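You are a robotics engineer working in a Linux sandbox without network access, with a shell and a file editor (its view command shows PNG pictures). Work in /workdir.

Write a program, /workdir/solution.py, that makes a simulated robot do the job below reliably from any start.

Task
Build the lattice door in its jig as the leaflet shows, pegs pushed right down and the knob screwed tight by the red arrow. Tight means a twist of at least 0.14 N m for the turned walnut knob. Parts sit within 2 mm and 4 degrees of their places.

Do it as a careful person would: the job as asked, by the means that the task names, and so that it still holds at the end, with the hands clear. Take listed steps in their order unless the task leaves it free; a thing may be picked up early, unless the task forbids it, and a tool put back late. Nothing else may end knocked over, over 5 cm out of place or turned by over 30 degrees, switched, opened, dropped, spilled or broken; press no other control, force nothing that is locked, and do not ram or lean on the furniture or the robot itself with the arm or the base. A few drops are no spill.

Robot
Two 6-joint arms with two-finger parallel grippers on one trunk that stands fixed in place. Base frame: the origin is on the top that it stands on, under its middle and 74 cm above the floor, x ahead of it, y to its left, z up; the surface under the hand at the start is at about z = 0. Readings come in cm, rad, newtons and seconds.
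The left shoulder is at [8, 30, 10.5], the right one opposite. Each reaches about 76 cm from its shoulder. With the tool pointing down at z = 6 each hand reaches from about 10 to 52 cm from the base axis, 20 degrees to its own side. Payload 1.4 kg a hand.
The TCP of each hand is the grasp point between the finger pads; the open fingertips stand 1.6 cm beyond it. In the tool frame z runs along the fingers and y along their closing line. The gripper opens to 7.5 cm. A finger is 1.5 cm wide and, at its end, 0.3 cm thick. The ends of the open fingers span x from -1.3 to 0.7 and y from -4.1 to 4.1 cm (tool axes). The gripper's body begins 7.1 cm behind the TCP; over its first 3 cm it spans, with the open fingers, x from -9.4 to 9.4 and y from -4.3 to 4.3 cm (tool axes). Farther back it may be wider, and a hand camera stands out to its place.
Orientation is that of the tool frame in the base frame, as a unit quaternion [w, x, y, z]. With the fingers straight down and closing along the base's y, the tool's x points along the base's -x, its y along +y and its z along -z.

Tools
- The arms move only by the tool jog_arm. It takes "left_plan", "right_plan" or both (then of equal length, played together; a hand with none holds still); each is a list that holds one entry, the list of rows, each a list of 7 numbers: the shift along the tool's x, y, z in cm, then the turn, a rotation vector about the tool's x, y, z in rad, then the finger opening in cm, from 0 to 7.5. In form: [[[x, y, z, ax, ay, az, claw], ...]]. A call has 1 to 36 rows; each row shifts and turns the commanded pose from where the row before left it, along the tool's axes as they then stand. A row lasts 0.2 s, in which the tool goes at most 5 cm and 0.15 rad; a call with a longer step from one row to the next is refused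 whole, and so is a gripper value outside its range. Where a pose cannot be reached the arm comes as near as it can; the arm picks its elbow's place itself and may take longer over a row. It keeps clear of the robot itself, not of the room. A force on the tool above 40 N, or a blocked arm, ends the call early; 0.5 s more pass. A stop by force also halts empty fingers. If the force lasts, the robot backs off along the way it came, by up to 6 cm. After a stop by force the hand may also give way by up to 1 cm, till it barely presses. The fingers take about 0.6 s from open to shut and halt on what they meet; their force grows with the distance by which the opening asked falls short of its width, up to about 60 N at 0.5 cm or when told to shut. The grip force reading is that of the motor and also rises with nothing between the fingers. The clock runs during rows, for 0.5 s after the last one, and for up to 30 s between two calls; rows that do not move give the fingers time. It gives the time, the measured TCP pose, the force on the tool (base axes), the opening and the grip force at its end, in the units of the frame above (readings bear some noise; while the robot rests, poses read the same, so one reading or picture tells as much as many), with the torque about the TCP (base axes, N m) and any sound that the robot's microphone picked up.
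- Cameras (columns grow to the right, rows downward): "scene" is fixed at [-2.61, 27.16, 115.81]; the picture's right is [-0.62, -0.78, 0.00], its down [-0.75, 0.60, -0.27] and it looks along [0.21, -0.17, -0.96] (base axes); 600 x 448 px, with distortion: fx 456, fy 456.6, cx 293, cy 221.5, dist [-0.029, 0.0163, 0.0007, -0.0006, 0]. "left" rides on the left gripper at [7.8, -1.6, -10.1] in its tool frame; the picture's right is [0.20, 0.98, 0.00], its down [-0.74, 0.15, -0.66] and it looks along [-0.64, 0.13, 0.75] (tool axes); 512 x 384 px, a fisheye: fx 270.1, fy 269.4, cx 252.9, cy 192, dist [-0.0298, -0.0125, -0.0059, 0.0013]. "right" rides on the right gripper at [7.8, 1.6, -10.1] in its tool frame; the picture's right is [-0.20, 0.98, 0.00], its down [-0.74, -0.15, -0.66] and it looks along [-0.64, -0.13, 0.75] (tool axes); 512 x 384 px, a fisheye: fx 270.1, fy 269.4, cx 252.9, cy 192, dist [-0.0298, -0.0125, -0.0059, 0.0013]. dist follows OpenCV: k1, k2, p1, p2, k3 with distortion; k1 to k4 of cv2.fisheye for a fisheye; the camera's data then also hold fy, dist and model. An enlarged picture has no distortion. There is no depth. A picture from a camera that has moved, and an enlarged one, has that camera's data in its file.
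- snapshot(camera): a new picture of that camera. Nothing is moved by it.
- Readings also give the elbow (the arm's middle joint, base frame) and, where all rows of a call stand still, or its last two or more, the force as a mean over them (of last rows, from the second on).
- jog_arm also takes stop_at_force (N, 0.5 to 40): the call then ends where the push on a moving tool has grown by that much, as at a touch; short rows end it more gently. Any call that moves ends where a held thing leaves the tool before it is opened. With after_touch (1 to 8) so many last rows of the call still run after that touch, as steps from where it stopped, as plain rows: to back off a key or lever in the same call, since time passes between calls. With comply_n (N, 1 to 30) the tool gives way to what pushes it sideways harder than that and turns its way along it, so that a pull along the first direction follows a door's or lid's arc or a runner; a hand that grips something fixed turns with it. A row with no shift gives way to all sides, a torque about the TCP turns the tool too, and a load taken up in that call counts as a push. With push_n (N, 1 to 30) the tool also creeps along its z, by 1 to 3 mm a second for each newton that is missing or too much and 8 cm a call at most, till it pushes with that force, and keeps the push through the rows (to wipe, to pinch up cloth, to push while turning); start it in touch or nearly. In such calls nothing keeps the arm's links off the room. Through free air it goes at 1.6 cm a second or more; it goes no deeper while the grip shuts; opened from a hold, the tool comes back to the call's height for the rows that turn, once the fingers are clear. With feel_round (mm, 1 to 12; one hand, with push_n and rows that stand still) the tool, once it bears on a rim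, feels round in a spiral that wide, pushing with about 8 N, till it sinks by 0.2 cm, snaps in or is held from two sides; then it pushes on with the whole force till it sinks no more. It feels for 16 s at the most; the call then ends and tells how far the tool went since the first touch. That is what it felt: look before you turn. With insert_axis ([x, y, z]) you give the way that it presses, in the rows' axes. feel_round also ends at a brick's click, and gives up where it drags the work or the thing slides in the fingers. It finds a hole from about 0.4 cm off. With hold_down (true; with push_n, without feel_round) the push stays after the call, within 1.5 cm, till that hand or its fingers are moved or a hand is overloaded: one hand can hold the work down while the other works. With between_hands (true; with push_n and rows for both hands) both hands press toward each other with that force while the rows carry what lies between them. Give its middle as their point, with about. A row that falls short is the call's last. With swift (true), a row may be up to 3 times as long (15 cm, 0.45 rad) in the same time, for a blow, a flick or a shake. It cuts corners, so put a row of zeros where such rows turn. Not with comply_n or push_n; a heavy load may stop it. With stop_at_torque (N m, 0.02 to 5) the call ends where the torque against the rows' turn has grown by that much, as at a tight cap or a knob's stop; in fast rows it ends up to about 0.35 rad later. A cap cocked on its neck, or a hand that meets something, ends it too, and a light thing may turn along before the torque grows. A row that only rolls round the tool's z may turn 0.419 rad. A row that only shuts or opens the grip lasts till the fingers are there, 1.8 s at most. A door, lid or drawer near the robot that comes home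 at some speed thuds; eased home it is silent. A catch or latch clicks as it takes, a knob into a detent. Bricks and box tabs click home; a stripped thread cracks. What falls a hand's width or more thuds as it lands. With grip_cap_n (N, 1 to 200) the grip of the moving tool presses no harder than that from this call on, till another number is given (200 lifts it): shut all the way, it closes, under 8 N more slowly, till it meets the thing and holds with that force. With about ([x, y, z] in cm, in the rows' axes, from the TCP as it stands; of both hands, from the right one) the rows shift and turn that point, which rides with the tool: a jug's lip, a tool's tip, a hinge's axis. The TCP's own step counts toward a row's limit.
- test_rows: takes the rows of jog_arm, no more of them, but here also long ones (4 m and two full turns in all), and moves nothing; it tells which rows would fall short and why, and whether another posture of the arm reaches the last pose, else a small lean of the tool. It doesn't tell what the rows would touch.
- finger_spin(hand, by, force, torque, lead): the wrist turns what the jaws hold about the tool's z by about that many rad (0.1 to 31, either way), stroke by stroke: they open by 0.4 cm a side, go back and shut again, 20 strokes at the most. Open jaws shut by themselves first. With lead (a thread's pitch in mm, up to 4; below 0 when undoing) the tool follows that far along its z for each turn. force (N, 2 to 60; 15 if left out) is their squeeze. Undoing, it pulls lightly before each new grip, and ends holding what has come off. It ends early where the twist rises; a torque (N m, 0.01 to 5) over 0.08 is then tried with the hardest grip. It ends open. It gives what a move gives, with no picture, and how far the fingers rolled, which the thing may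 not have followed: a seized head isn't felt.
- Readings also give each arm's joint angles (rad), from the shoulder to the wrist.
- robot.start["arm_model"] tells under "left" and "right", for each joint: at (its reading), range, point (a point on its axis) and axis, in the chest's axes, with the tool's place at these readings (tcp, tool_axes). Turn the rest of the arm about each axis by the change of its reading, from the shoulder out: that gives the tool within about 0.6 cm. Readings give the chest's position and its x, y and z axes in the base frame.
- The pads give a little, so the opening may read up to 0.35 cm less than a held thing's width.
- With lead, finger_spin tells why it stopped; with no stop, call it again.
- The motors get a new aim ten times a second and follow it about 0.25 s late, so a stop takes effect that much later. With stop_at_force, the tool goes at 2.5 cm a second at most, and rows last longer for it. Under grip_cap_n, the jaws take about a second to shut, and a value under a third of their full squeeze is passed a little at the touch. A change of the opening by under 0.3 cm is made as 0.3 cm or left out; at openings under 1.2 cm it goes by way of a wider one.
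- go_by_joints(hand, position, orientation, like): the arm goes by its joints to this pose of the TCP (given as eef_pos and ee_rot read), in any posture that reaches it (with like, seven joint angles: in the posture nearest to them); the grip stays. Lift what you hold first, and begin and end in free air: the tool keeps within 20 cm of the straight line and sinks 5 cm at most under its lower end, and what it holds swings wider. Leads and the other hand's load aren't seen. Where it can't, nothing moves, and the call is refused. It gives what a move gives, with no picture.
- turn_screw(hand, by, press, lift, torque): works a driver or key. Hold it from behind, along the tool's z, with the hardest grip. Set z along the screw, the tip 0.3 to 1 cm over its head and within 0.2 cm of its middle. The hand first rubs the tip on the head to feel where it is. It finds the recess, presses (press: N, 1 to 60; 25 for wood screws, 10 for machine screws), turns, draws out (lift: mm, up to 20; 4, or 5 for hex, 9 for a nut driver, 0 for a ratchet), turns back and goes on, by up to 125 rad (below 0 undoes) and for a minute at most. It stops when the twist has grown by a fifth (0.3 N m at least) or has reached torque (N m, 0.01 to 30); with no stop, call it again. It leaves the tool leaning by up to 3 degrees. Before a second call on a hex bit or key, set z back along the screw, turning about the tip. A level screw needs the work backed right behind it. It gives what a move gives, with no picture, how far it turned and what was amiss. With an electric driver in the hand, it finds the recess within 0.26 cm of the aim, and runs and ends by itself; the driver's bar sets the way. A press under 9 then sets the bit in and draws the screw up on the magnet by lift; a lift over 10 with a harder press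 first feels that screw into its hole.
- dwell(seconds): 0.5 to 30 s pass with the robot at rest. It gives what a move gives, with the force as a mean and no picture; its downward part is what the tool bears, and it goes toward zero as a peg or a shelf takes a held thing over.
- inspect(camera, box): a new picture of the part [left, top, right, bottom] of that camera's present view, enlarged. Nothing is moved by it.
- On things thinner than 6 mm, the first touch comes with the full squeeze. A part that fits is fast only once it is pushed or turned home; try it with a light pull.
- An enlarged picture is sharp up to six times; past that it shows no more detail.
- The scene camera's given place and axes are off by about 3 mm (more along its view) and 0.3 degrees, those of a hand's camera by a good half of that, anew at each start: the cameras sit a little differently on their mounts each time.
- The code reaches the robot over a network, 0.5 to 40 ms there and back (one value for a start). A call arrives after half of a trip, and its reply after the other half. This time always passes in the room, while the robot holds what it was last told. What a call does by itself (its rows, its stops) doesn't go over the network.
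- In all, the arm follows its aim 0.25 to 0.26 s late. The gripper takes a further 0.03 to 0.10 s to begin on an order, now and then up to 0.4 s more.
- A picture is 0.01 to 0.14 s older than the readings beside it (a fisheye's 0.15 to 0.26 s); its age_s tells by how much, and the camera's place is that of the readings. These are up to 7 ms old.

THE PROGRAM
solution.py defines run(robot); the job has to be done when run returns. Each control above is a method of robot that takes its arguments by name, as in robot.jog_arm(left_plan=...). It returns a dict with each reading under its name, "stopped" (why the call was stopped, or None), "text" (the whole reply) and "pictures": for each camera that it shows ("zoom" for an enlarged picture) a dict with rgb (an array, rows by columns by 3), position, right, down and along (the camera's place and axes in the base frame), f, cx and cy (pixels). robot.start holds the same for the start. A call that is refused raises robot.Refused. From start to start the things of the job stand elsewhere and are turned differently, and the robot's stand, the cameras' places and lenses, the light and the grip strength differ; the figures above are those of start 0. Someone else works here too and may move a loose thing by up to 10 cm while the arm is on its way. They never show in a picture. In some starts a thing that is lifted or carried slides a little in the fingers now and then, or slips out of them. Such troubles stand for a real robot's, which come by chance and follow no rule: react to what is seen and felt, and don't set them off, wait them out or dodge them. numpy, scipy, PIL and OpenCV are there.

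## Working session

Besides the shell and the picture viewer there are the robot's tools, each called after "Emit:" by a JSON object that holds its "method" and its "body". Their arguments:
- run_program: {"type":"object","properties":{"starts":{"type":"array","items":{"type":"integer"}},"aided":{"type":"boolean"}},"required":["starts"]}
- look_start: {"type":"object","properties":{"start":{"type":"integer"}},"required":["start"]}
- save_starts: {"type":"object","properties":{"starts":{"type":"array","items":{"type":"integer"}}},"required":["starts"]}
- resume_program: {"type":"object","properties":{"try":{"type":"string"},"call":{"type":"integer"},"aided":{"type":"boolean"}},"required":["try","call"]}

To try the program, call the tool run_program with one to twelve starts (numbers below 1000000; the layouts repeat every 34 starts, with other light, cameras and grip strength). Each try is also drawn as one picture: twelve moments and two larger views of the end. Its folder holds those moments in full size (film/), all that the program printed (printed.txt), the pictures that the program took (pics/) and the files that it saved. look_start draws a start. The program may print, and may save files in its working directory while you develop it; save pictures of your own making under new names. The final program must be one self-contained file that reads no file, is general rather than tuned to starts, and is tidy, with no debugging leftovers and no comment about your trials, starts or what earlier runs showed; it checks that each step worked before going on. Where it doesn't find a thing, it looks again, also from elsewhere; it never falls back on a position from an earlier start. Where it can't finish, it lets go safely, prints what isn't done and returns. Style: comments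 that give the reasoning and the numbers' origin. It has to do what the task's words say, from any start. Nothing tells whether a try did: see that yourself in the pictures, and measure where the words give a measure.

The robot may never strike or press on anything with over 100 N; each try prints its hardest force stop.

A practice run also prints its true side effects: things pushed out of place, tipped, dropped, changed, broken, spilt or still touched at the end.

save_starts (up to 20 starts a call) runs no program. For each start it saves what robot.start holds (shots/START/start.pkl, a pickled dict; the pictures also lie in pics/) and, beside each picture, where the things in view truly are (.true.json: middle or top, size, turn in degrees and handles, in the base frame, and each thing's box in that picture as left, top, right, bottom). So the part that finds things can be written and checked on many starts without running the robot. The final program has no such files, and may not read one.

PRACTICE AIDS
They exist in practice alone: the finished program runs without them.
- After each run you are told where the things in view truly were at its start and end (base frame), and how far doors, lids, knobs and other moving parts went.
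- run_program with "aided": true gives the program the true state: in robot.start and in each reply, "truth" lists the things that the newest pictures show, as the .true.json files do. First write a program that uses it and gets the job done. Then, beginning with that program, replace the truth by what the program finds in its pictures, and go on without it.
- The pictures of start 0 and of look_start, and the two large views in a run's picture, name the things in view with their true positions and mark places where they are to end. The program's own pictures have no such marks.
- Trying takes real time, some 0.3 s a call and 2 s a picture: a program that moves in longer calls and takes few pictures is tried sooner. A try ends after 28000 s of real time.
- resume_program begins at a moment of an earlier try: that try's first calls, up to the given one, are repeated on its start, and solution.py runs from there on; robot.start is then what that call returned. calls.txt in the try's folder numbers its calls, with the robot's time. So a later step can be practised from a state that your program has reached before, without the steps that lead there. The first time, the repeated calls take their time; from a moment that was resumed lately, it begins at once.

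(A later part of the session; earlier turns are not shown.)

View /workdir/tmp/a.png

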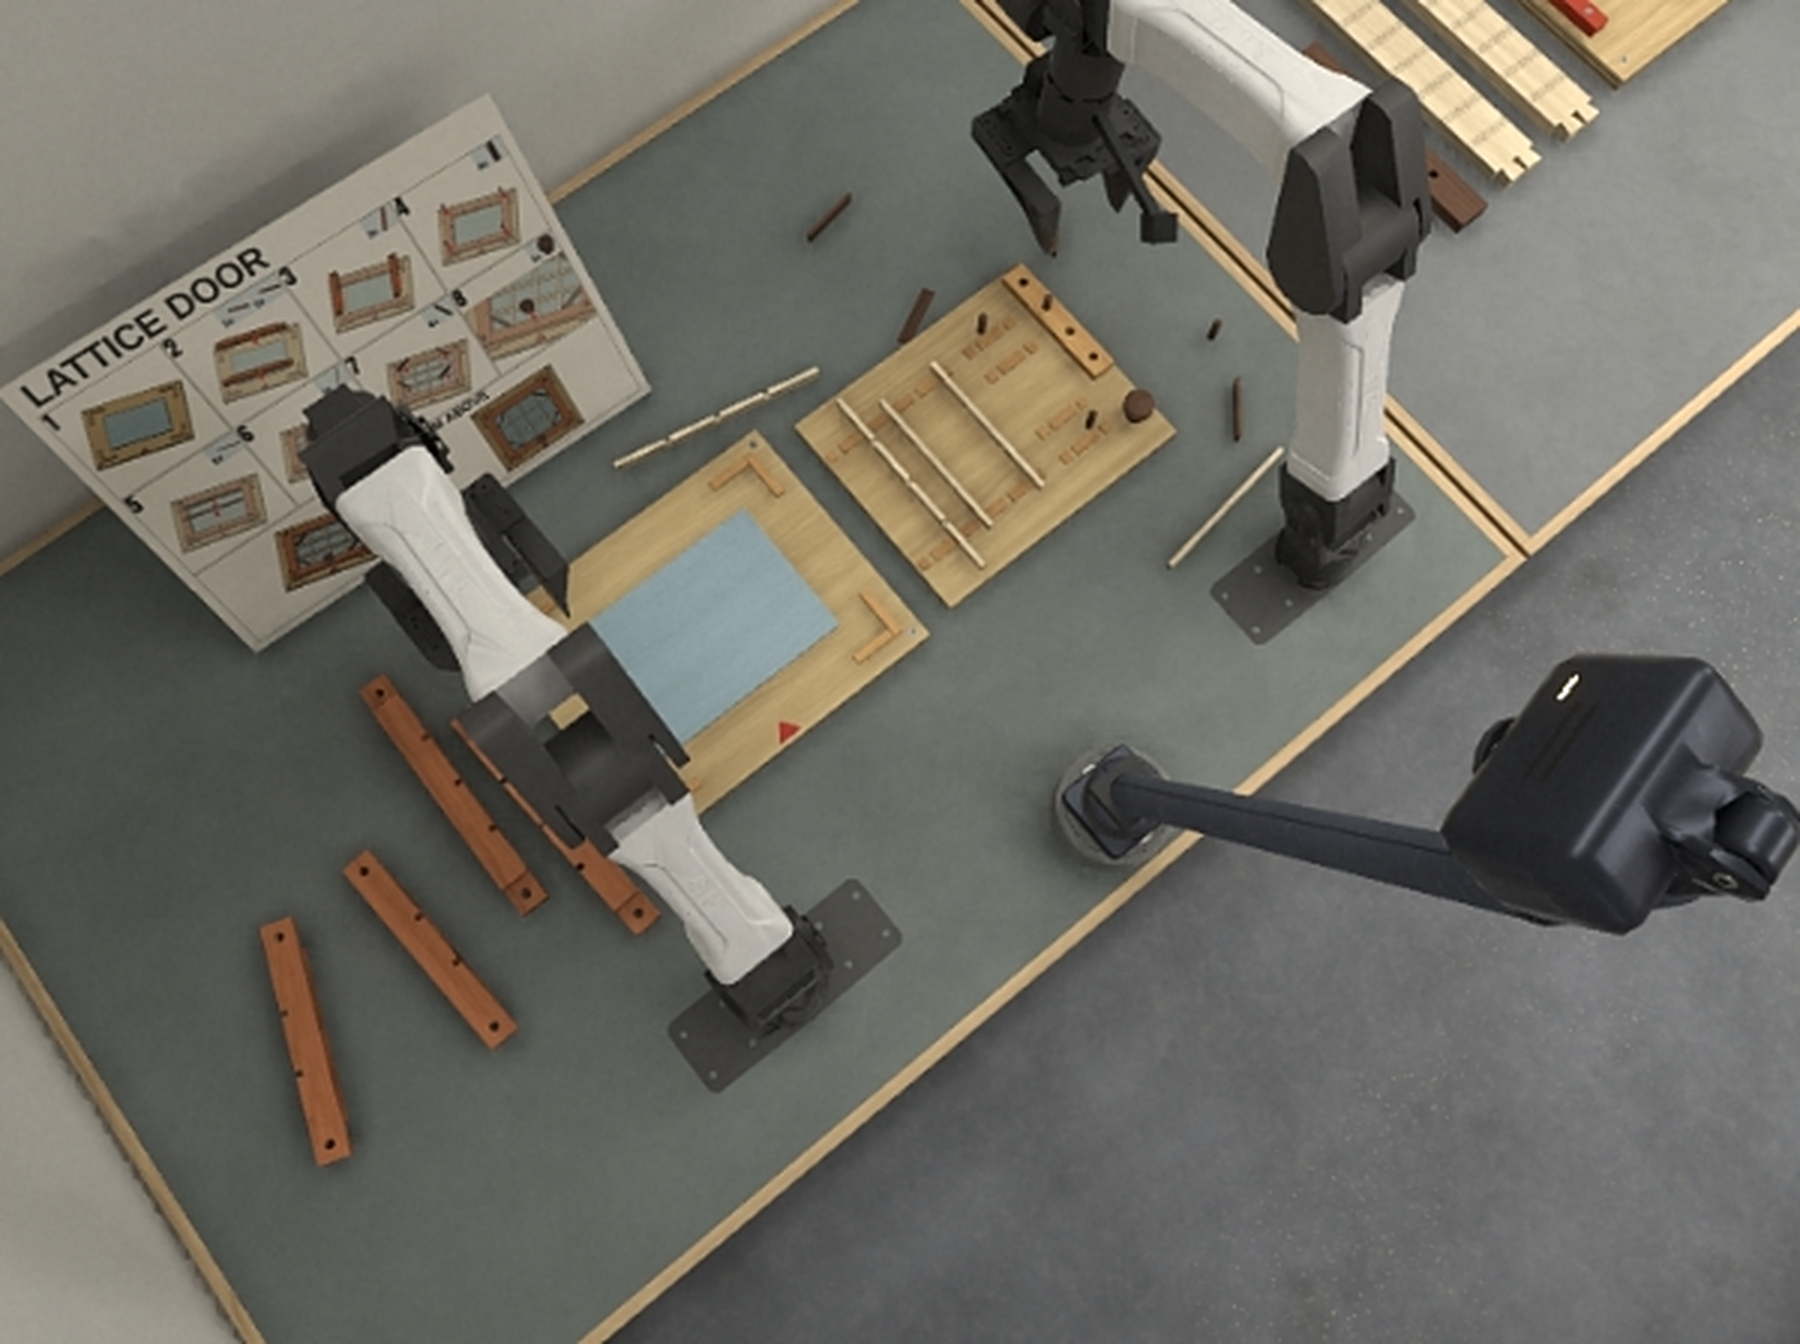

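View /workdir/tmp/m0.png

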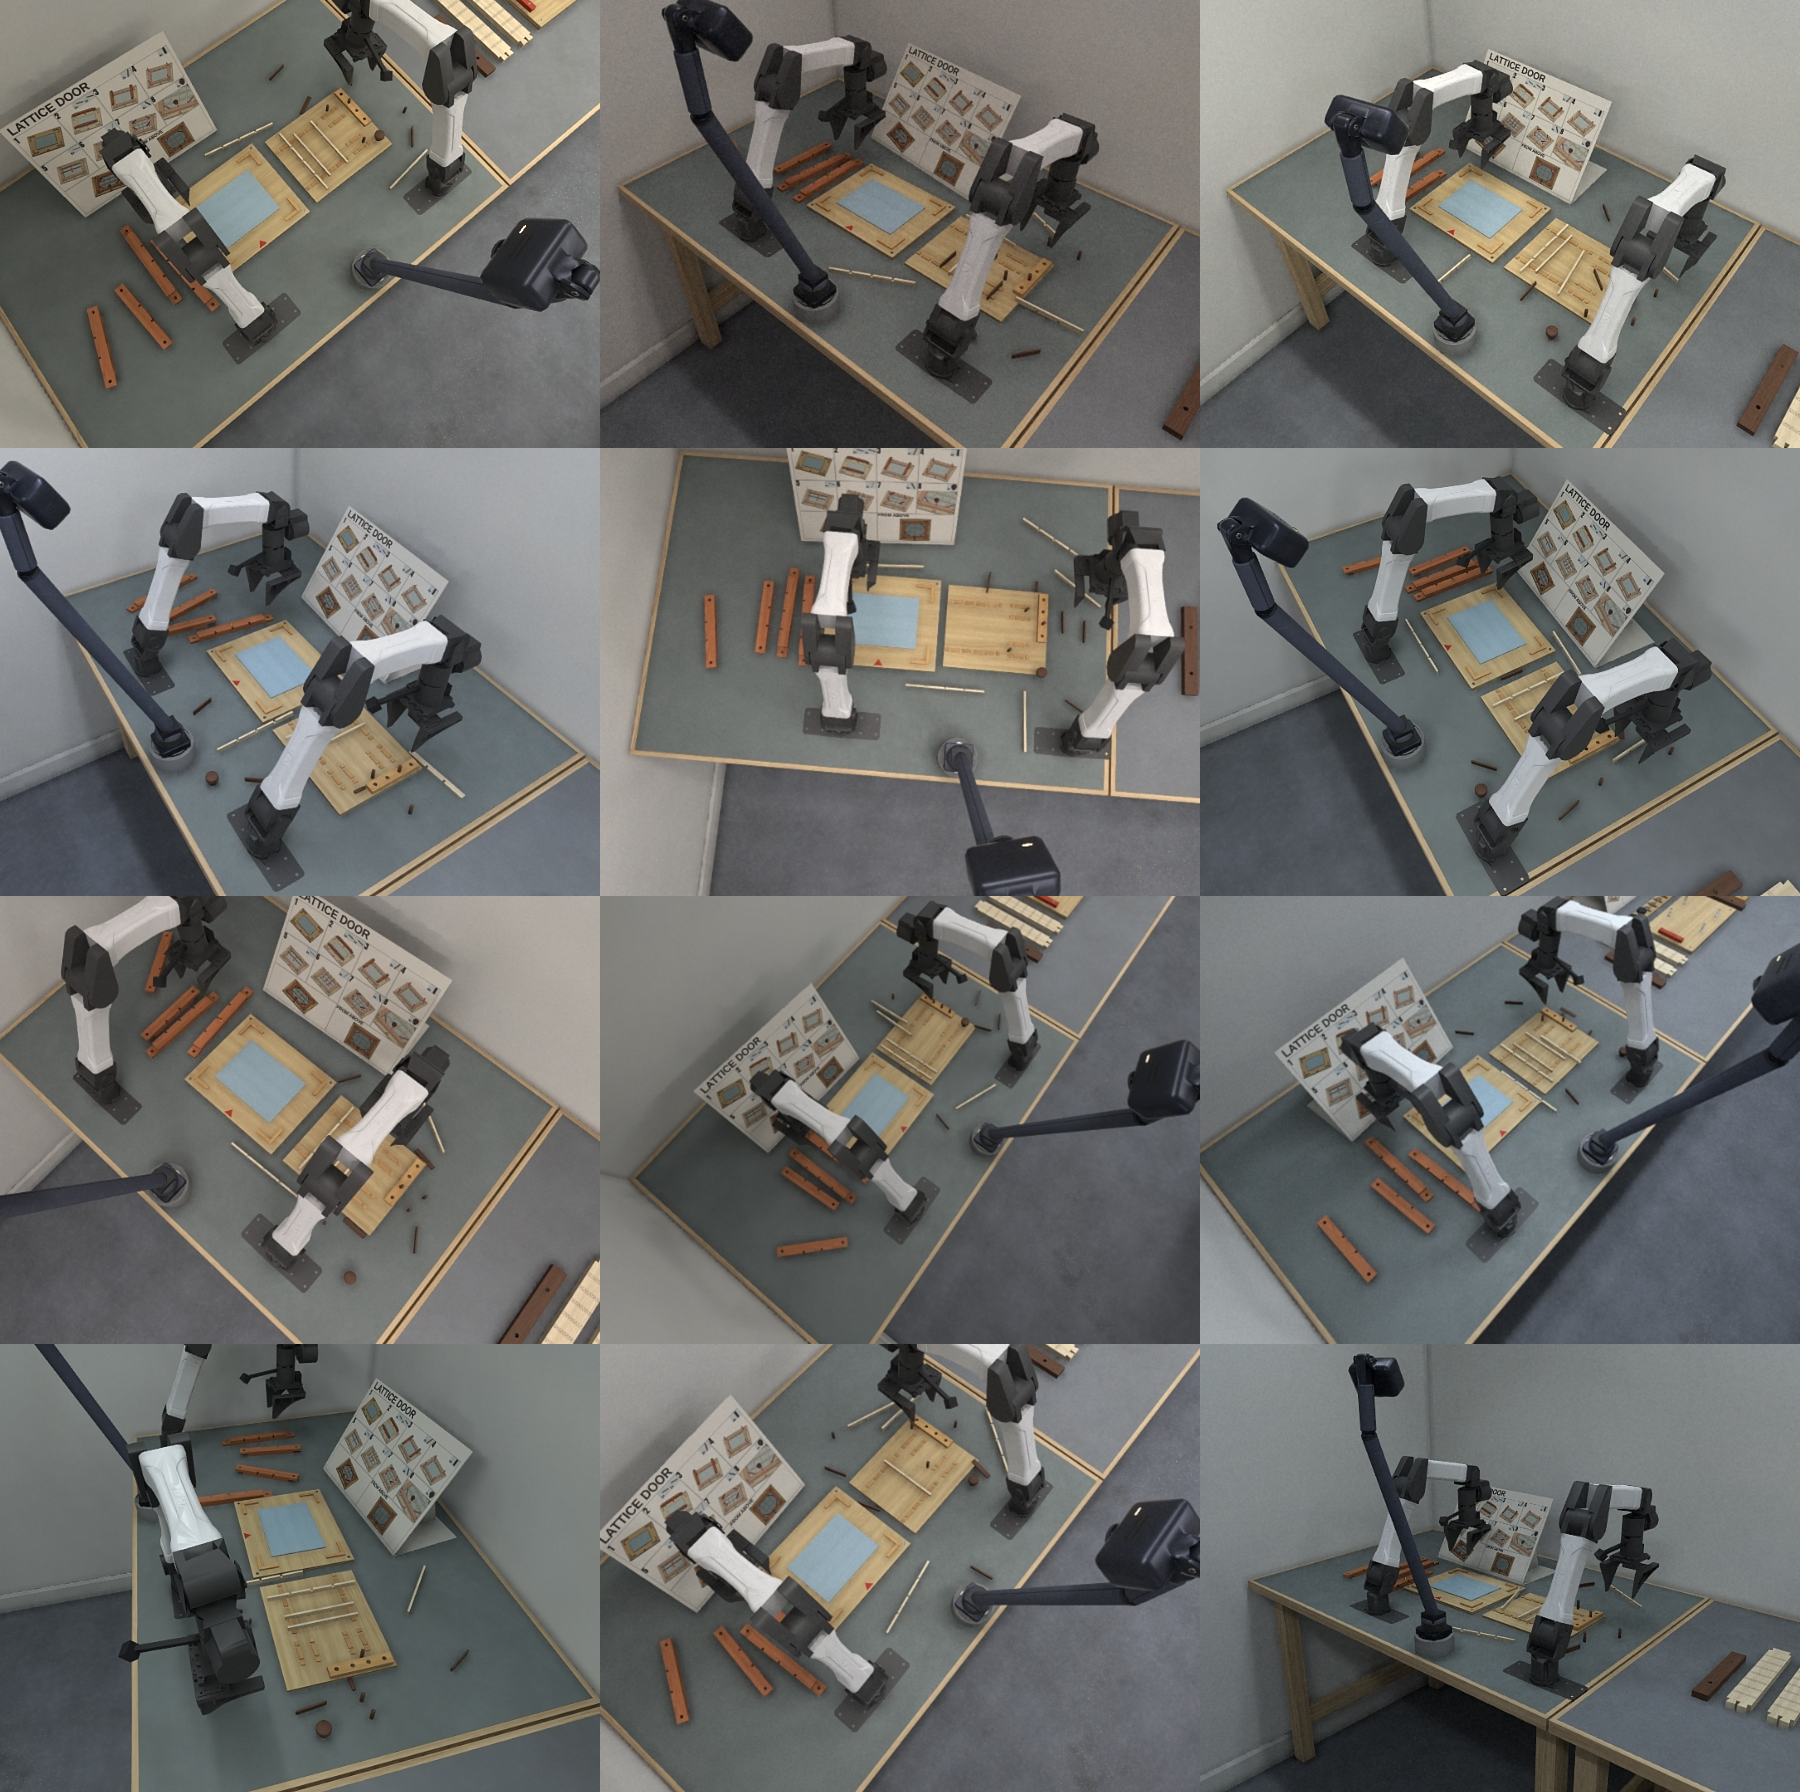

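View /workdir/tmp/m1.png

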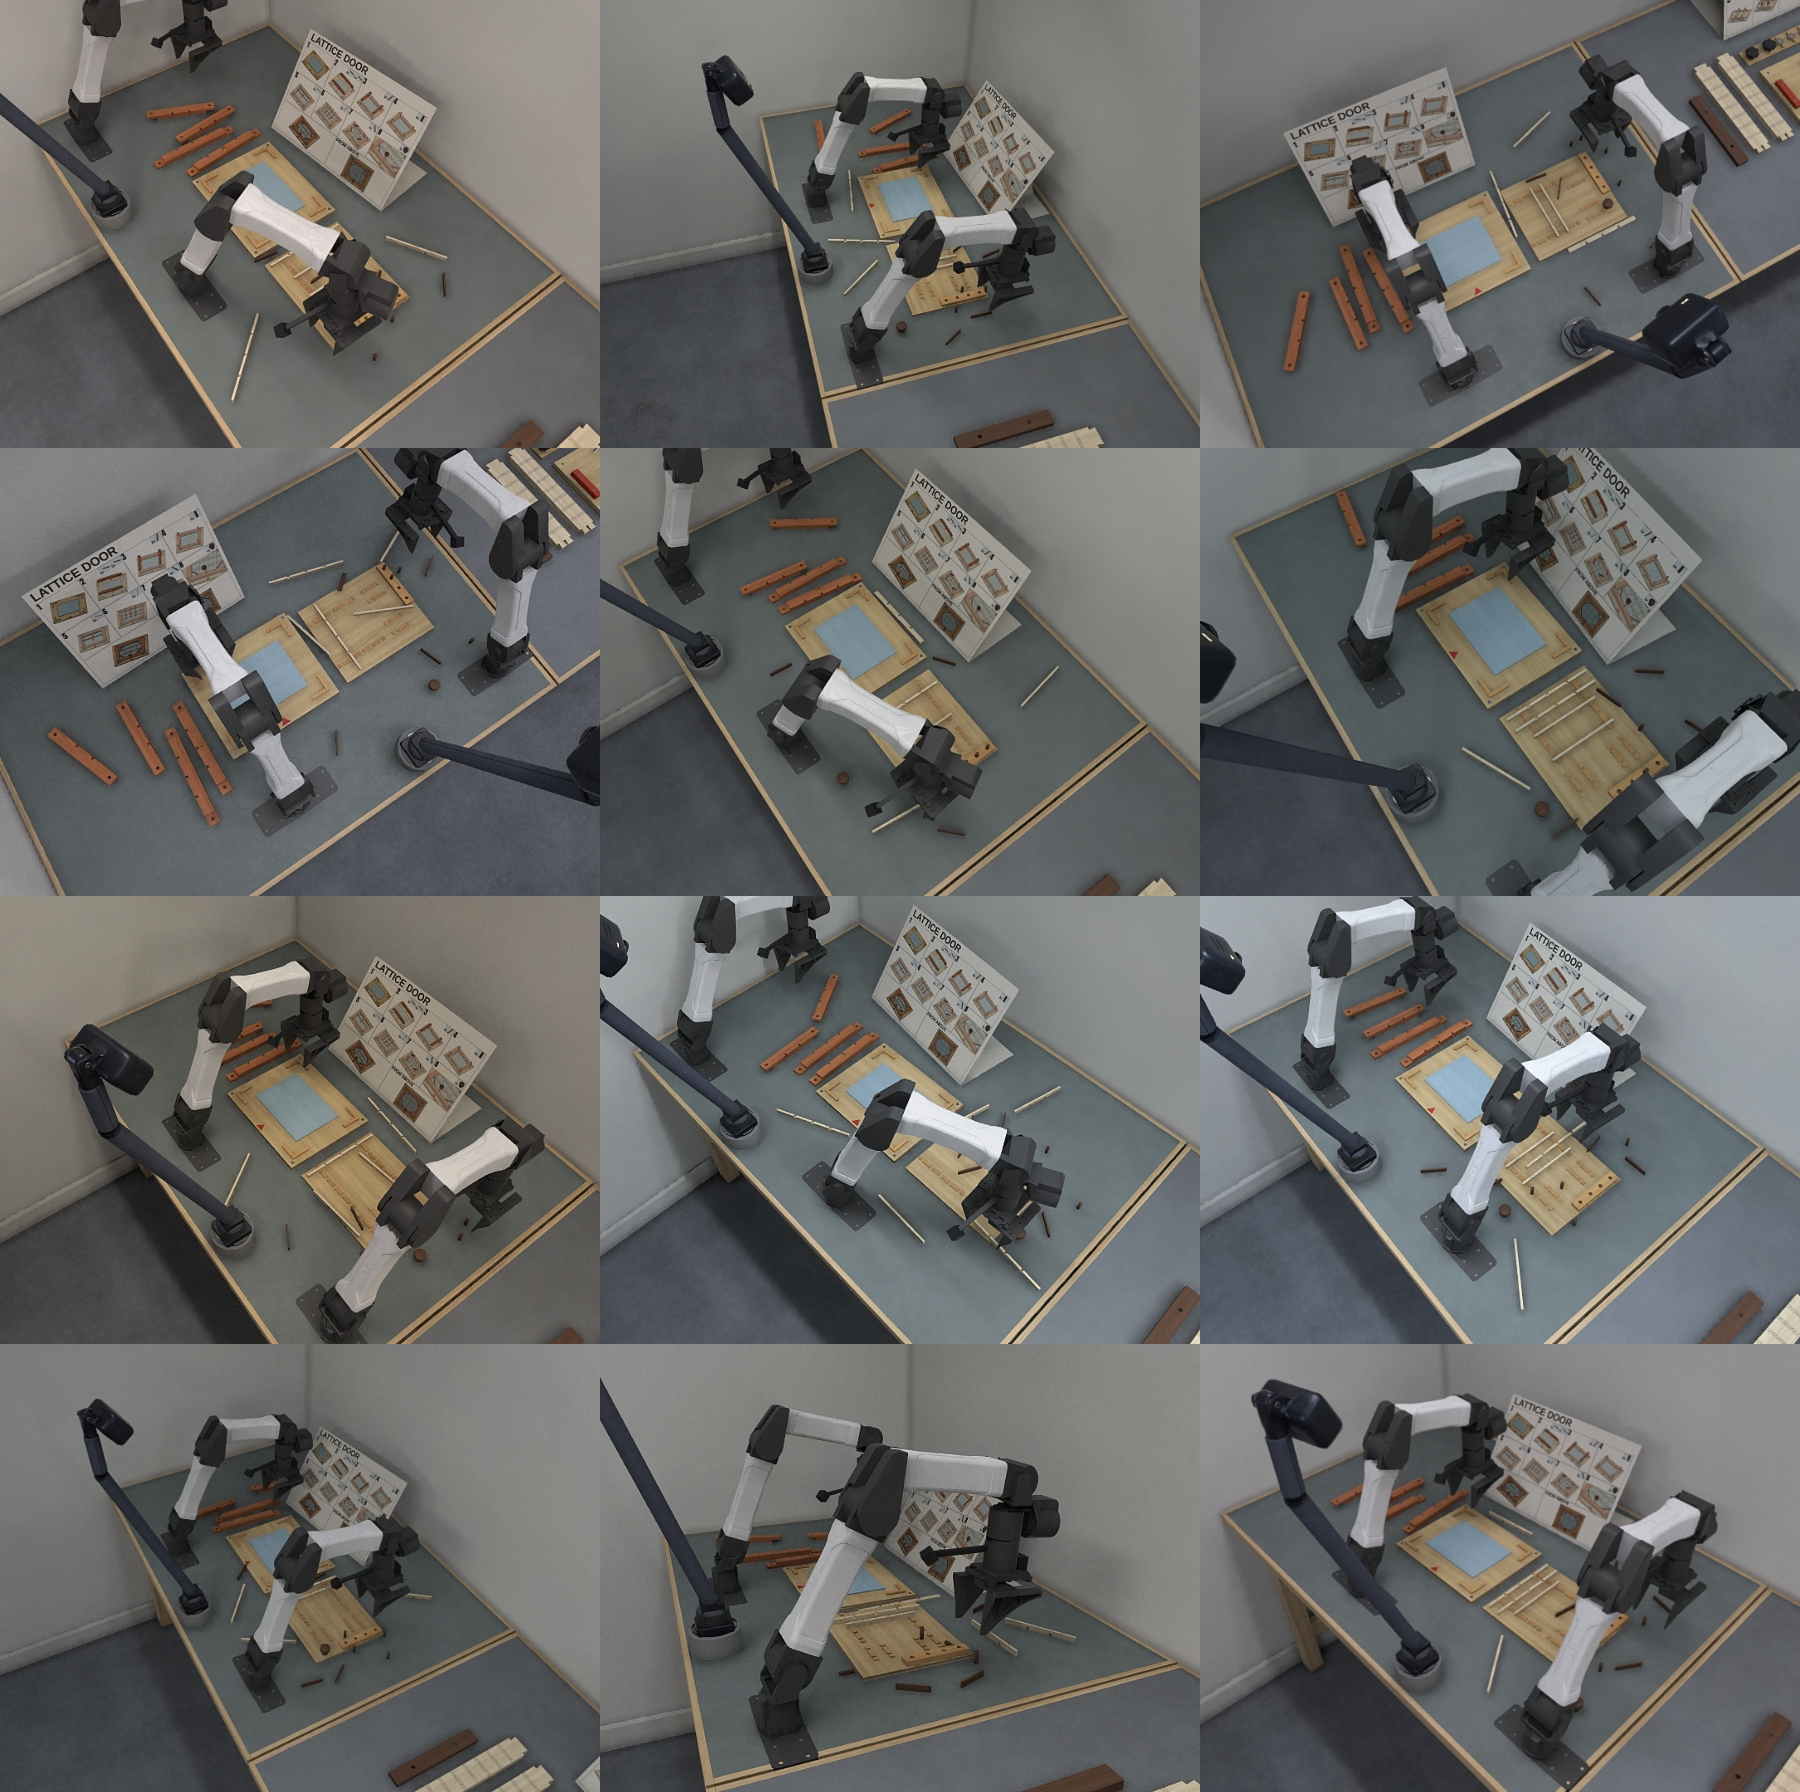

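```bash
cd /workdir; python3 - <<'E'
import json,pickle
import numpy as np
import collections
allt=collections.defaultdict(list)
for s in range(34):
    T={}
    for c in ['scene','left','right']:
        d=json.load(open(f'shots/{s}/pics/000_{c}.true.json'))
        for t in d['things']:
            T[(t['name'],tuple(t['centre']))]=t
    st=pickle.load(open(f'shots/{s}/start.pkl','rb'))
    print(s,len(T),st['pictures']['scene']['position'],round(st['pictures']['scene']['f']),st['left_eef_pos'],st['right_eef_pos'],st['chest position'], st['pictures']['left']['f'])
    for t in T.values(): allt[t['name']].append((s,t))
for n,l in allt.items():
    c=np.array([t['centre'] for s,t in l])
    print(n,len(l),set(tuple(t['size']) for s,t in l),c.min(0),c.max(0),collections.Counter((t['tilt'],tuple(t['foot_top_z'])) for s,t in l), set(k for s,t in l for k in t))
E
```

```text
0 16 [ -2.61  27.16 115.81] 456 [39.78, 29.69, 10.79] [39.83, -29.76, 12.53] [0.01, -0.02, 10.49] 270.1
1 16 [-52.81 -68.87  98.06] 587 [39.72, 29.68, 11.38] [39.73, -29.67, 12.09] [0.01, 0.0, 10.51] 270.1
2 16 [-50.69 -54.68 115.92] 587 [39.65, 29.67, 11.38] [39.78, -29.73, 12.1] [0.0, 0.02, 10.48] 270.1
3 16 [-22.22 -85.   105.3 ] 587 [39.74, 29.7, 11.29] [39.83, -29.69, 11.96] [0.0, 0.01, 10.51] 270.1
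4 16 [  2.15  16.56 126.28] 482 [39.66, 29.72, 11.28] [39.83, -29.72, 11.98] [-0.01, 0.0, 10.48] 270.1
5 16 [-17.25 -70.79 117.97] 587 [39.85, 29.71, 12.07] [39.72, -29.71, 12.32] [0.01, -0.01, 10.52] 270.1
6 16 [  6.1  -34.01 113.07] 471 [39.66, 29.7, 11.39] [39.75, -29.72, 12.12] [-0.02, 0.01, 10.51] 270.1
7 16 [  5.04  40.21 114.27] 378 [39.75, 29.64, 11.0] [39.85, -29.69, 11.91] [-0.01, -0.02, 10.5] 270.1
8 16 [-11.54  53.1   97.87] 405 [39.7, 29.72, 11.43] [39.74, -29.68, 12.13] [0.0, 0.0, 10.5] 270.1
9 16 [  13.44 -103.83   77.13] 438 [39.8, 29.66, 11.45] [8.48, -64.33, 11.98] [-0.01, 0.01, 10.51] 270.1
10 16 [ -1.96  31.39 116.09] 486 [39.75, 29.71, 11.46] [39.69, -29.72, 12.18] [0.0, -0.01, 10.51] 270.1
11 16 [-90.92 -99.13  69.  ] 587 [39.67, 29.67, 11.39] [39.73, -29.73, 12.14] [-0.0, 0.0, 10.5] 270.1
12 16 [ -16.91 -100.84  120.29] 587 [39.74, 29.72, 11.42] [18.75, -62.77, 12.05] [-0.01, 0.01, 10.49] 270.1
13 16 [  -9.71 -112.98  131.63] 587 [39.69, 29.69, 11.37] [39.8, -29.72, 12.04] [-0.01, -0.01, 10.51] 270.1
14 16 [-13.14  31.53 146.33] 587 [39.85, 29.67, 11.22] [39.87, -29.74, 12.7] [0.01, -0.0, 10.51] 270.1
15 16 [  1.52  34.06 118.21] 502 [39.8, 29.72, 11.86] [39.76, -29.68, 12.05] [0.01, -0.01, 10.51] 270.1
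16 16 [ -4.9  -87.47 129.65] 568 [39.68, 29.71, 11.38] [18.68, -62.79, 11.99] [0.01, -0.0, 10.49] 270.1
17 16 [ -1.93 -29.97  99.9 ] 520 [39.81, 29.7, 12.53] [39.85, -29.78, 12.78] [-0.01, -0.02, 10.49] 270.1
18 16 [-24.25 -58.05 123.79] 587 [39.66, 29.69, 11.42] [39.78, -29.73, 12.1] [0.0, 0.01, 10.49] 270.1
19 16 [-30.8  -86.27 123.76] 587 [39.76, 29.66, 10.29] [18.75, -62.79, 12.01] [0.0, -0.01, 10.51] 270.1
20 16 [-22.78 -76.36 116.66] 572 [39.81, 29.69, 11.76] [39.83, -29.7, 12.03] [0.01, 0.01, 10.49] 270.1
21 16 [ -30.11 -116.18  129.39] 587 [39.8, 29.72, 11.73] [39.89, -29.67, 12.76] [-0.02, 0.01, 10.5] 270.1
22 16 [  -7.89 -108.8    55.15] 587 [39.51, 29.68, 10.9] [39.8, -29.73, 12.08] [-0.01, 0.01, 10.49] 270.1
23 16 [-41.97 -67.15 103.39] 587 [39.41, 29.68, 11.26] [39.9, -29.72, 11.9] [-0.0, 0.01, 10.51] 270.1
24 16 [-10.53  21.31 149.97] 578 [39.49, 29.69, 11.71] [39.66, -29.7, 12.35] [0.01, -0.01, 10.51] 270.1
25 16 [-28.6  -94.46  34.26] 536 [39.69, 29.66, 11.89] [15.95, -54.11, 12.52] [0.0, 0.01, 10.51] 270.1
26 16 [ -1.99  32.48 110.26] 502 [39.83, 29.73, 12.55] [39.9, -29.72, 12.71] [0.01, -0.01, 10.48] 270.1
27 16 [-41.88 -65.1  104.06] 587 [39.72, 29.67, 11.39] [39.76, -29.69, 12.1] [0.0, -0.01, 10.52] 270.1
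28 16 [-28.82 -85.57 132.6 ] 586 [39.85, 29.69, 11.15] [18.77, -62.78, 11.96] [0.01, -0.0, 10.5] 270.1
29 16 [-70.61 -64.98  93.08] 587 [39.82, 29.67, 11.7] [39.64, -29.69, 12.28] [-0.01, -0.02, 10.49] 270.1
30 16 [ -2.47  24.43 120.58] 486 [39.82, 29.69, 11.39] [39.8, -29.76, 12.09] [0.0, -0.01, 10.5] 270.1
31 16 [ -3.61  37.19 116.76] 490 [39.73, 29.74, 11.43] [39.75, -29.7, 12.14] [-0.01, 0.0, 10.5] 270.1
32 16 [  4.3   12.14 119.7 ] 488 [39.86, 29.68, 11.82] [39.76, -29.71, 12.1] [-0.01, 0.01, 10.5] 270.1
33 16 [-24.51 -13.88 147.33] 572 [39.9, 29.71, 11.87] [18.67, -62.77, 12.07] [0.01, -0.0, 10.48] 270.1
studded cherry stile 34 {(24.7, 2.6, 2.4)} [20.5 -0.5  1.2] [40.  43.3  1.2] Counter({(0, (0.0, 2.4)): 34}) {'centre', 'yaw', 'box', 'size', 'tilt', 'foot_top_z', 'name'}
cherry door rail 68 {(19.7, 2.6, 1.6)} [10.8  9.1  0.8] [50.6 71.1  0.8] Counter({(0, (0.0, 1.6)): 68}) {'centre', 'yaw', 'box', 'size', 'tilt', 'foot_top_z', 'name'}
plain cherry stile 34 {(24.7, 2.6, 1.6)} [22.5  6.8  0.8] [40.1 58.7  0.8] Counter({(0, (0.0, 1.6)): 34}) {'centre', 'yaw', 'box', 'size', 'tilt', 'foot_top_z', 'name'}
long lattice bar 68 {(20.6, 0.5, 1.2)} [  5.2 -67.    0.3] [62.2 31.3  1.5] Counter({(0, (0.9, 2.1)): 33, (0, (0.0, 1.2)): 30, (90, (0.0, 0.5)): 3, (4, (0.0, 2.5)): 1, (6, (0.0, 2.2)): 1}) {'centre', 'yaw', 'box', 'size', 'tilt', 'foot_top_z', 'name'}
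short lattice bar 102 {(15.6, 0.5, 1.2)} [  9.2 -72.1   0.3] [64.5 22.1  1.5] Counter({(0, (0.9, 2.1)): 50, (0, (0.0, 1.2)): 42, (4, (0.0, 2.3)): 4, (4, (0.0, 2.2)): 1, (90, (0.0, 0.5)): 1, (6, (0.0, 2.9)): 1, (26, (0.0, 2.4)): 1, (7, (0.0, 2.2)): 1, (5, (0.0, 2.3)): 1}) {'centre', 'yaw', 'box', 'size', 'tilt', 'foot_top_z', 'name'}
pointed walnut brace 132 {(6.3, 0.4, 1.2)} [  3.3 -72.4   0.2] [62.7 14.5  1.5] Counter({(0, (0.0, 1.2)): 90, (0, (0.9, 2.1)): 21, (90, (0.0, 0.4)): 6, (10, (0.0, 2.2)): 3, (102, (-0.1, 1.7)): 2, (10, (0.0, 2.3)): 1, (12, (0.0, 2.4)): 1, (11, (0.0, 2.2)): 1, (91, (0.0, 1.5)): 1, (17, (-0.1, 2.5)): 1, (9, (0.0, 2.2)): 1, (95, (0.0, 1.6)): 1, (20, (-0.1, 2.7)): 1, (180, (0.0, 1.2)): 1, (101, (0.0, 1.5)): 1}) {'centre', 'yaw', 'box', 'size', 'tilt', 'foot_top_z', 'name'}
walnut peg 106 {(0.8, 0.8, 2.8)} [ 14.2 -71.6   0.4] [55.  -8.4  2.3] Counter({(0, (0.9, 3.7)): 53, (0, (0.0, 2.8)): 46, (90, (-0.1, 0.9)): 3, (90, (0.7, 1.9)): 2, (90, (-0.2, 1.0)): 1, (90, (0.8, 1.8)): 1}) {'centre', 'yaw', 'box', 'size', 'tilt', 'foot_top_z', 'name'}
```

```bash
cd /workdir; cat > solution.py <<'E'
import numpy as np, time, os, sys
from PIL import Image
def run(robot):
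    print(os.getcwd(), sys.version, os.cpu_count())
    print([a for a in dir(robot) if not a.startswith('_')])
    for i,b in enumerate([[270,10,440,210],[300,30,400,105],[340,60,440,135],[280,80,380,155],[320,110,420,185],[210,135,370,255],[290,220,420,320],[150,90,270,180]]):
        t=time.time()
        r=robot.inspect(camera='scene',box=b)
        print(time.time()-t,{k:v for k,v in r.items() if k!='pictures'})
        for k,p in r['pictures'].items():
            print(k,{a:(b if a!='rgb' else b.shape) for a,b in p.items()})
E
```

```text
(no output)
```

Emit:
{"method": "run_program", "body": {"starts": [19], "aided": true}}

```text
start 19: the program ran to its end; ended at 0 s after 8 calls; force stops 0; side effects: none; picture: runs/003_start19/film.png
truly, at the start (base frame, cm): studded cherry stile middle [35.1, 0.8, 1.2], turned 3.0 degrees; cherry door rail middle [25.9, 13.6, 0.8], turned -177.0 degrees; plain cherry stile middle [34.4, 6.8, 0.8], turned 4.0 degrees; cherry door rail middle [46.6, 22.6, 0.8], turned 34.0 degrees; long lattice bar middle [14.6, -10.2, 0.6], turned 114.0 degrees; long lattice bar middle [22.6, -67.0, 1.2], turned -94.0 degrees; short lattice bar middle [43.0, -36.4, 1.5], turned -12.0 degrees; short lattice bar middle [62.0, -45.3, 0.6], turned -12.0 degrees; short lattice bar middle [12.2, -44.8, 0.6], turned 87.0 degrees; pointed walnut brace middle [36.5, -42.6, 1.5], turned 7.0 degrees; walnut peg middle [38.3, -63.7, 1.4], turned 83.0 degrees; pointed walnut brace middle [35.1, -68.9, 0.6], turned -129.0 degrees; walnut peg middle [35.8, -61.5, 2.3], turned -90.0 degrees; pointed walnut brace middle [49.7, -43.9, 0.6], turned 30.0 degrees; walnut peg middle [44.0, -71.4, 1.4], turned 180.0 degrees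; pointed walnut brace middle [32.8, -47.5, 1.5], turned 153.0 degrees
truly, at the end (base frame, cm): studded cherry stile middle [35.1, 0.8, 1.2], turned 3.0 degrees; cherry door rail middle [25.9, 13.6, 0.8], turned -177.0 degrees; plain cherry stile middle [34.4, 6.8, 0.8], turned 4.0 degrees; cherry door rail middle [46.6, 22.6, 0.8], turned 34.0 degrees; long lattice bar middle [14.6, -10.2, 0.6], turned 114.0 degrees; long lattice bar middle [22.6, -67.0, 1.2], turned -94.0 degrees; short lattice bar middle [43.0, -36.4, 1.5], turned -12.0 degrees; short lattice bar middle [62.0, -45.3, 0.6], turned -12.0 degrees; short lattice bar middle [12.2, -44.8, 0.6], turned 87.0 degrees; pointed walnut brace middle [36.5, -42.6, 1.5], turned 7.0 degrees; walnut peg middle [38.3, -63.7, 1.4], turned 83.0 degrees; pointed walnut brace middle [35.1, -68.9, 0.6], turned -129.0 degrees; walnut peg middle [35.8, -61.5, 2.3], turned -90.0 degrees; pointed walnut brace middle [49.7, -43.9, 0.6], turned 30.0 degrees; walnut peg middle [44.0, -71.4, 1.4], turned 180.0 degrees; pointed walnut brace middle [32.8, -47.5, 1.5], turned 153.0 degrees
5 times; it has an f, cx and cy of its own': '', 'truth': [{'name': 'studded cherry stile', 'centre': [35.1, 0.8, 1.2], 'size': [24.7, 2.6, 2.4], 'yaw': 3.0, 'tilt': 0, 'foot_top_z': [0.0, 2.4]}, {'name': 'cherry door rail', 'centre': [25.9, 13.6, 0.8], 'size': [19.7, 2.6, 1.6], 'yaw': -177.0, 'tilt': 0, 'foot_top_z': [0.0, 1.6]}, {'name': 'plain cherry stile', 'centre': [34.4, 6.8, 0.8], 'size': [24.7, 2.6, 1.6], 'yaw': 4.0, 'tilt': 0, 'foot_top_z': [0.0, 1.6]}, {'name': 'cherry door rail', 'centre': [46.6, 22.6, 0.8], 'size': [19.7, 2.6, 1.6], 'yaw': 34.0, 'tilt': 0, 'foot_top_z': [0.0, 1.6]}, {'name': 'long lattice bar', 'centre': [14.6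, -10.2, 0.6], 'size': [20.6, 0.5, 1.2], 'yaw': 114.0, 'tilt': 0, 'foot_top_z': [0.0, 1.2]}, {'name': 'long lattice bar', 'centre': [22.6, -67.0, 1.2], 'size': [20.6, 0.5, 1.2], 'yaw': -94.0, 'tilt': 4, 'foot_top_z': [0.0, 2.5]}, {'name': 'short lattice bar', 'centre': [43.0, -36.4, 1.5], 'size': [15.6, 0.5, 1.2], 'yaw': -12.0, 'tilt': 0, 'foot_top_z': [0.9, 2.1]}, {'name': 'short lattice bar', 'centre': [62.0, -45.3, 0.6], 'size': [15.6, 0.5, 1.2], 'yaw': -12.0, 'tilt': 0, 'foot_top_z': [0.0, 1.2]}, {'name': 'short lattice bar', 'centre': [12.2, -44.8, 0.6], 'size': [15.6, 0.5, 1.2], 'yaw': 87.0, 'tilt': 0, 'foot_top_z': [0.0, 1.2]}, {'name': 'pointed walnut brace', 'centre': [36.5, -42.6, 1.5], 'size': [6.3, 0.4, 1.2], 'yaw': 7.0, 'tilt': 0, 'foot_top_z': [0.9, 2.1]}, {'name': 'walnut peg', 'centre': [38.3, -63.7, 1.4], 'size': [0.8, 0.8, 2.8], 'yaw': 83.0, 'tilt': 0, 'foot_top_z': [0.0, 2.8]}, {'name': 'pointed walnut brace', 'centre': [35.1, -68.9, 0.6], 'size': [6.3, 0.4, 1.2], 'yaw': -129.0, 'tilt': 0, 'foot_top_z': [0.0, 1.2]}, {'name': 'walnut peg', 'centre': [35.8, -61.5, 2.3], 'size': [0.8, 0.8, 2.8], 'yaw': -90.0, 'tilt': 0, 'foot_top_z': [0.9, 3.7]}, {'name': 'pointed walnut brace', 'centre': [49.7, -43.9, 0.6], 'size': [6.3, 0.4, 1.2], 'yaw': 30.0, 'tilt': 0, 'foot_top_z': [0.0, 1.2]}, {'name': 'walnut peg', 'centre': [44.0, -71.4, 1.4], 'size': [0.8, 0.8, 2.8], 'yaw': 180.0, 'tilt': 0, 'foot_top_z': [0.0, 2.8]}, {'name': 'pointed walnut brace', 'centre': [32.8, -47.5, 1.5], 'size': [6.3, 0.4, 1.2], 'yaw': 153.0, 'tilt': 0, 'foot_top_z': [0.9, 2.1]}]}
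zoom {'position': array([-30.8 , -86.27, 123.76]), 'right': array([ 0.7218, -0.6921,  0.    ]), 'down': array([-0.5617, -0.5858, -0.5843]), 'along': array([ 0.4044,  0.4217, -0.8116]), 'f': 2903.8, 'cx': 711.5, 'cy': 652.0, 'age_s': 0.077, 'rgb': (447, 600, 3)}
```

```bash
cd /workdir; ls -R runs/003_start19; head -c 1500 runs/003_start19/printed.txt; cat runs/003_start19/calls.txt; grep -o '^[0-9.]* ' runs/003_start19/printed.txt
```

```text
runs/003_start19:
calls.txt
film
film.png
pics
printed.txt
solution.py

runs/003_start19/film:
00_0s.png
01_0s.png
02_0s.png
03_0s.png
04_0s.png
05_0s.png
06_0s.png
07_0s.png
08_0s.png
09_0s.png
10_0s.png
11_0s.png

runs/003_start19/pics:
000_left.json
000_left.png
000_right.json
000_right.png
000_scene.json
000_scene.png
001_zoom.json
001_zoom.png
002_zoom.json
002_zoom.png
003_zoom.json
003_zoom.png
004_zoom.json
004_zoom.png
005_zoom.json
005_zoom.png
006_zoom.json
006_zoom.png
007_zoom.json
007_zoom.png
008_zoom.json
008_zoom.png
/workdir/runs/003_start19 3.13.15 (main, Aug  5 2026, 12:25:43) [GCC 15.3.0] 2
['Refused', 'start']
0.3628551959991455 {'stopped': None, 'text': '2.22 times; it has an f, cx and cy of its own', '2.22 times; it has an f, cx and cy of its own': '', 'truth': [{'name': 'studded cherry stile', 'centre': [35.1, 0.8, 1.2], 'size': [24.7, 2.6, 2.4], 'yaw': 3.0, 'tilt': 0, 'foot_top_z': [0.0, 2.4]}, {'name': 'cherry door rail', 'centre': [25.9, 13.6, 0.8], 'size': [19.7, 2.6, 1.6], 'yaw': -177.0, 'tilt': 0, 'foot_top_z': [0.0, 1.6]}, {'name': 'plain cherry stile', 'centre': [34.4, 6.8, 0.8], 'size': [24.7, 2.6, 1.6], 'yaw': 4.0, 'tilt': 0, 'foot_top_z': [0.0, 1.6]}, {'name': 'cherry door rail', 'centre': [46.6, 22.6, 0.8], 'size': [19.7, 2.6, 1.6], 'yaw': 34.0, 'tilt': 0, 'foot_top_z': [0.0, 1.6]}, {'name': 'long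 lattice bar', 'centre': [14.6, -10.2, 0.6], 'size': [20.6, 0.5, 1.2], 'yaw': 114.0, 'tilt': 0, 'foot_top_z': [0.0, 1.2]}, {'name': 'long lattice bar', 'centre': [22.6, -67.0, 1.2], 'size': [20.6, 0.5, 1.2], 'yaw': -94.0, 'tilt': 4, 'foot_top_z': [0.0, 2.5]}, {'name': 'short lattice bar', 'centre': [43.0, -36.4, 1.5], 'size': [15.6, 0.5, 1.2], 'yaw': -12.0, 'tilt': 0, 'foot_top_z': [0.9, 2.1]}, {'name': 'short lattice bar', 'centre': [62.0, -45.3, 0.6], 'size': [15.6, 0.5, 1.2], 'yaw': -12.0, 'tilt': 0, 'foot_top_z': [0.0, 1.2]}, {'name': 'short lattice bar', 'centre': [12.2, -44.8, 0.6], 'size': [15.6, 0.5, 1.2], 'yaw': 87.0, 'tilt': 0, 'foot_top_z': [0.0, 1.2]}, {'name': 'po1 0.0 s inspect
2 0.0 s inspect
3 0.1 s inspect
4 0.1 s inspect
5 0.1 s inspect
6 0.1 s inspect
7 0.1 s inspect
8 0.2 s inspect
0.3628551959991455 
0.2632253170013428 
0.24645638465881348 
0.23837924003601074 
0.2416214942932129 
0.27252888679504395 
0.2591667175292969 
0.27296996116638184 
```

```bash
cd /workdir; cat > mont.py <<'E'
import sys
from PIL import Image, ImageDraw
def mont(files,out,cols=3,scale=1.0):
    ims=[Image.open(f).convert('RGB') for f in files]
    if scale!=1: ims=[i.resize((int(i.width*scale),int(i.height*scale)),Image.LANCZOS) for i in ims]
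    w=max(i.width for i in ims);h=max(i.height for i in ims)
    rows=(len(ims)+cols-1)//cols
    im=Image.new('RGB',(w*cols,h*rows))
    d=ImageDraw.Draw(im)
    for j,i in enumerate(ims):
        im.paste(i,((j%cols)*w,(j//cols)*h)); d.text(((j%cols)*w+3,(j//cols)*h+3),files[j].split('/')[-1],fill=(255,255,0))
    im.save(out)
if __name__=='__main__':
    mont(sys.argv[4:],sys.argv[1],int(sys.argv[2]),float(sys.argv[3]))
E
python3 mont.py tmp/a.png 3 1 runs/003_start19/pics/00[1-8]_zoom.png
```

```text
(no output)
```

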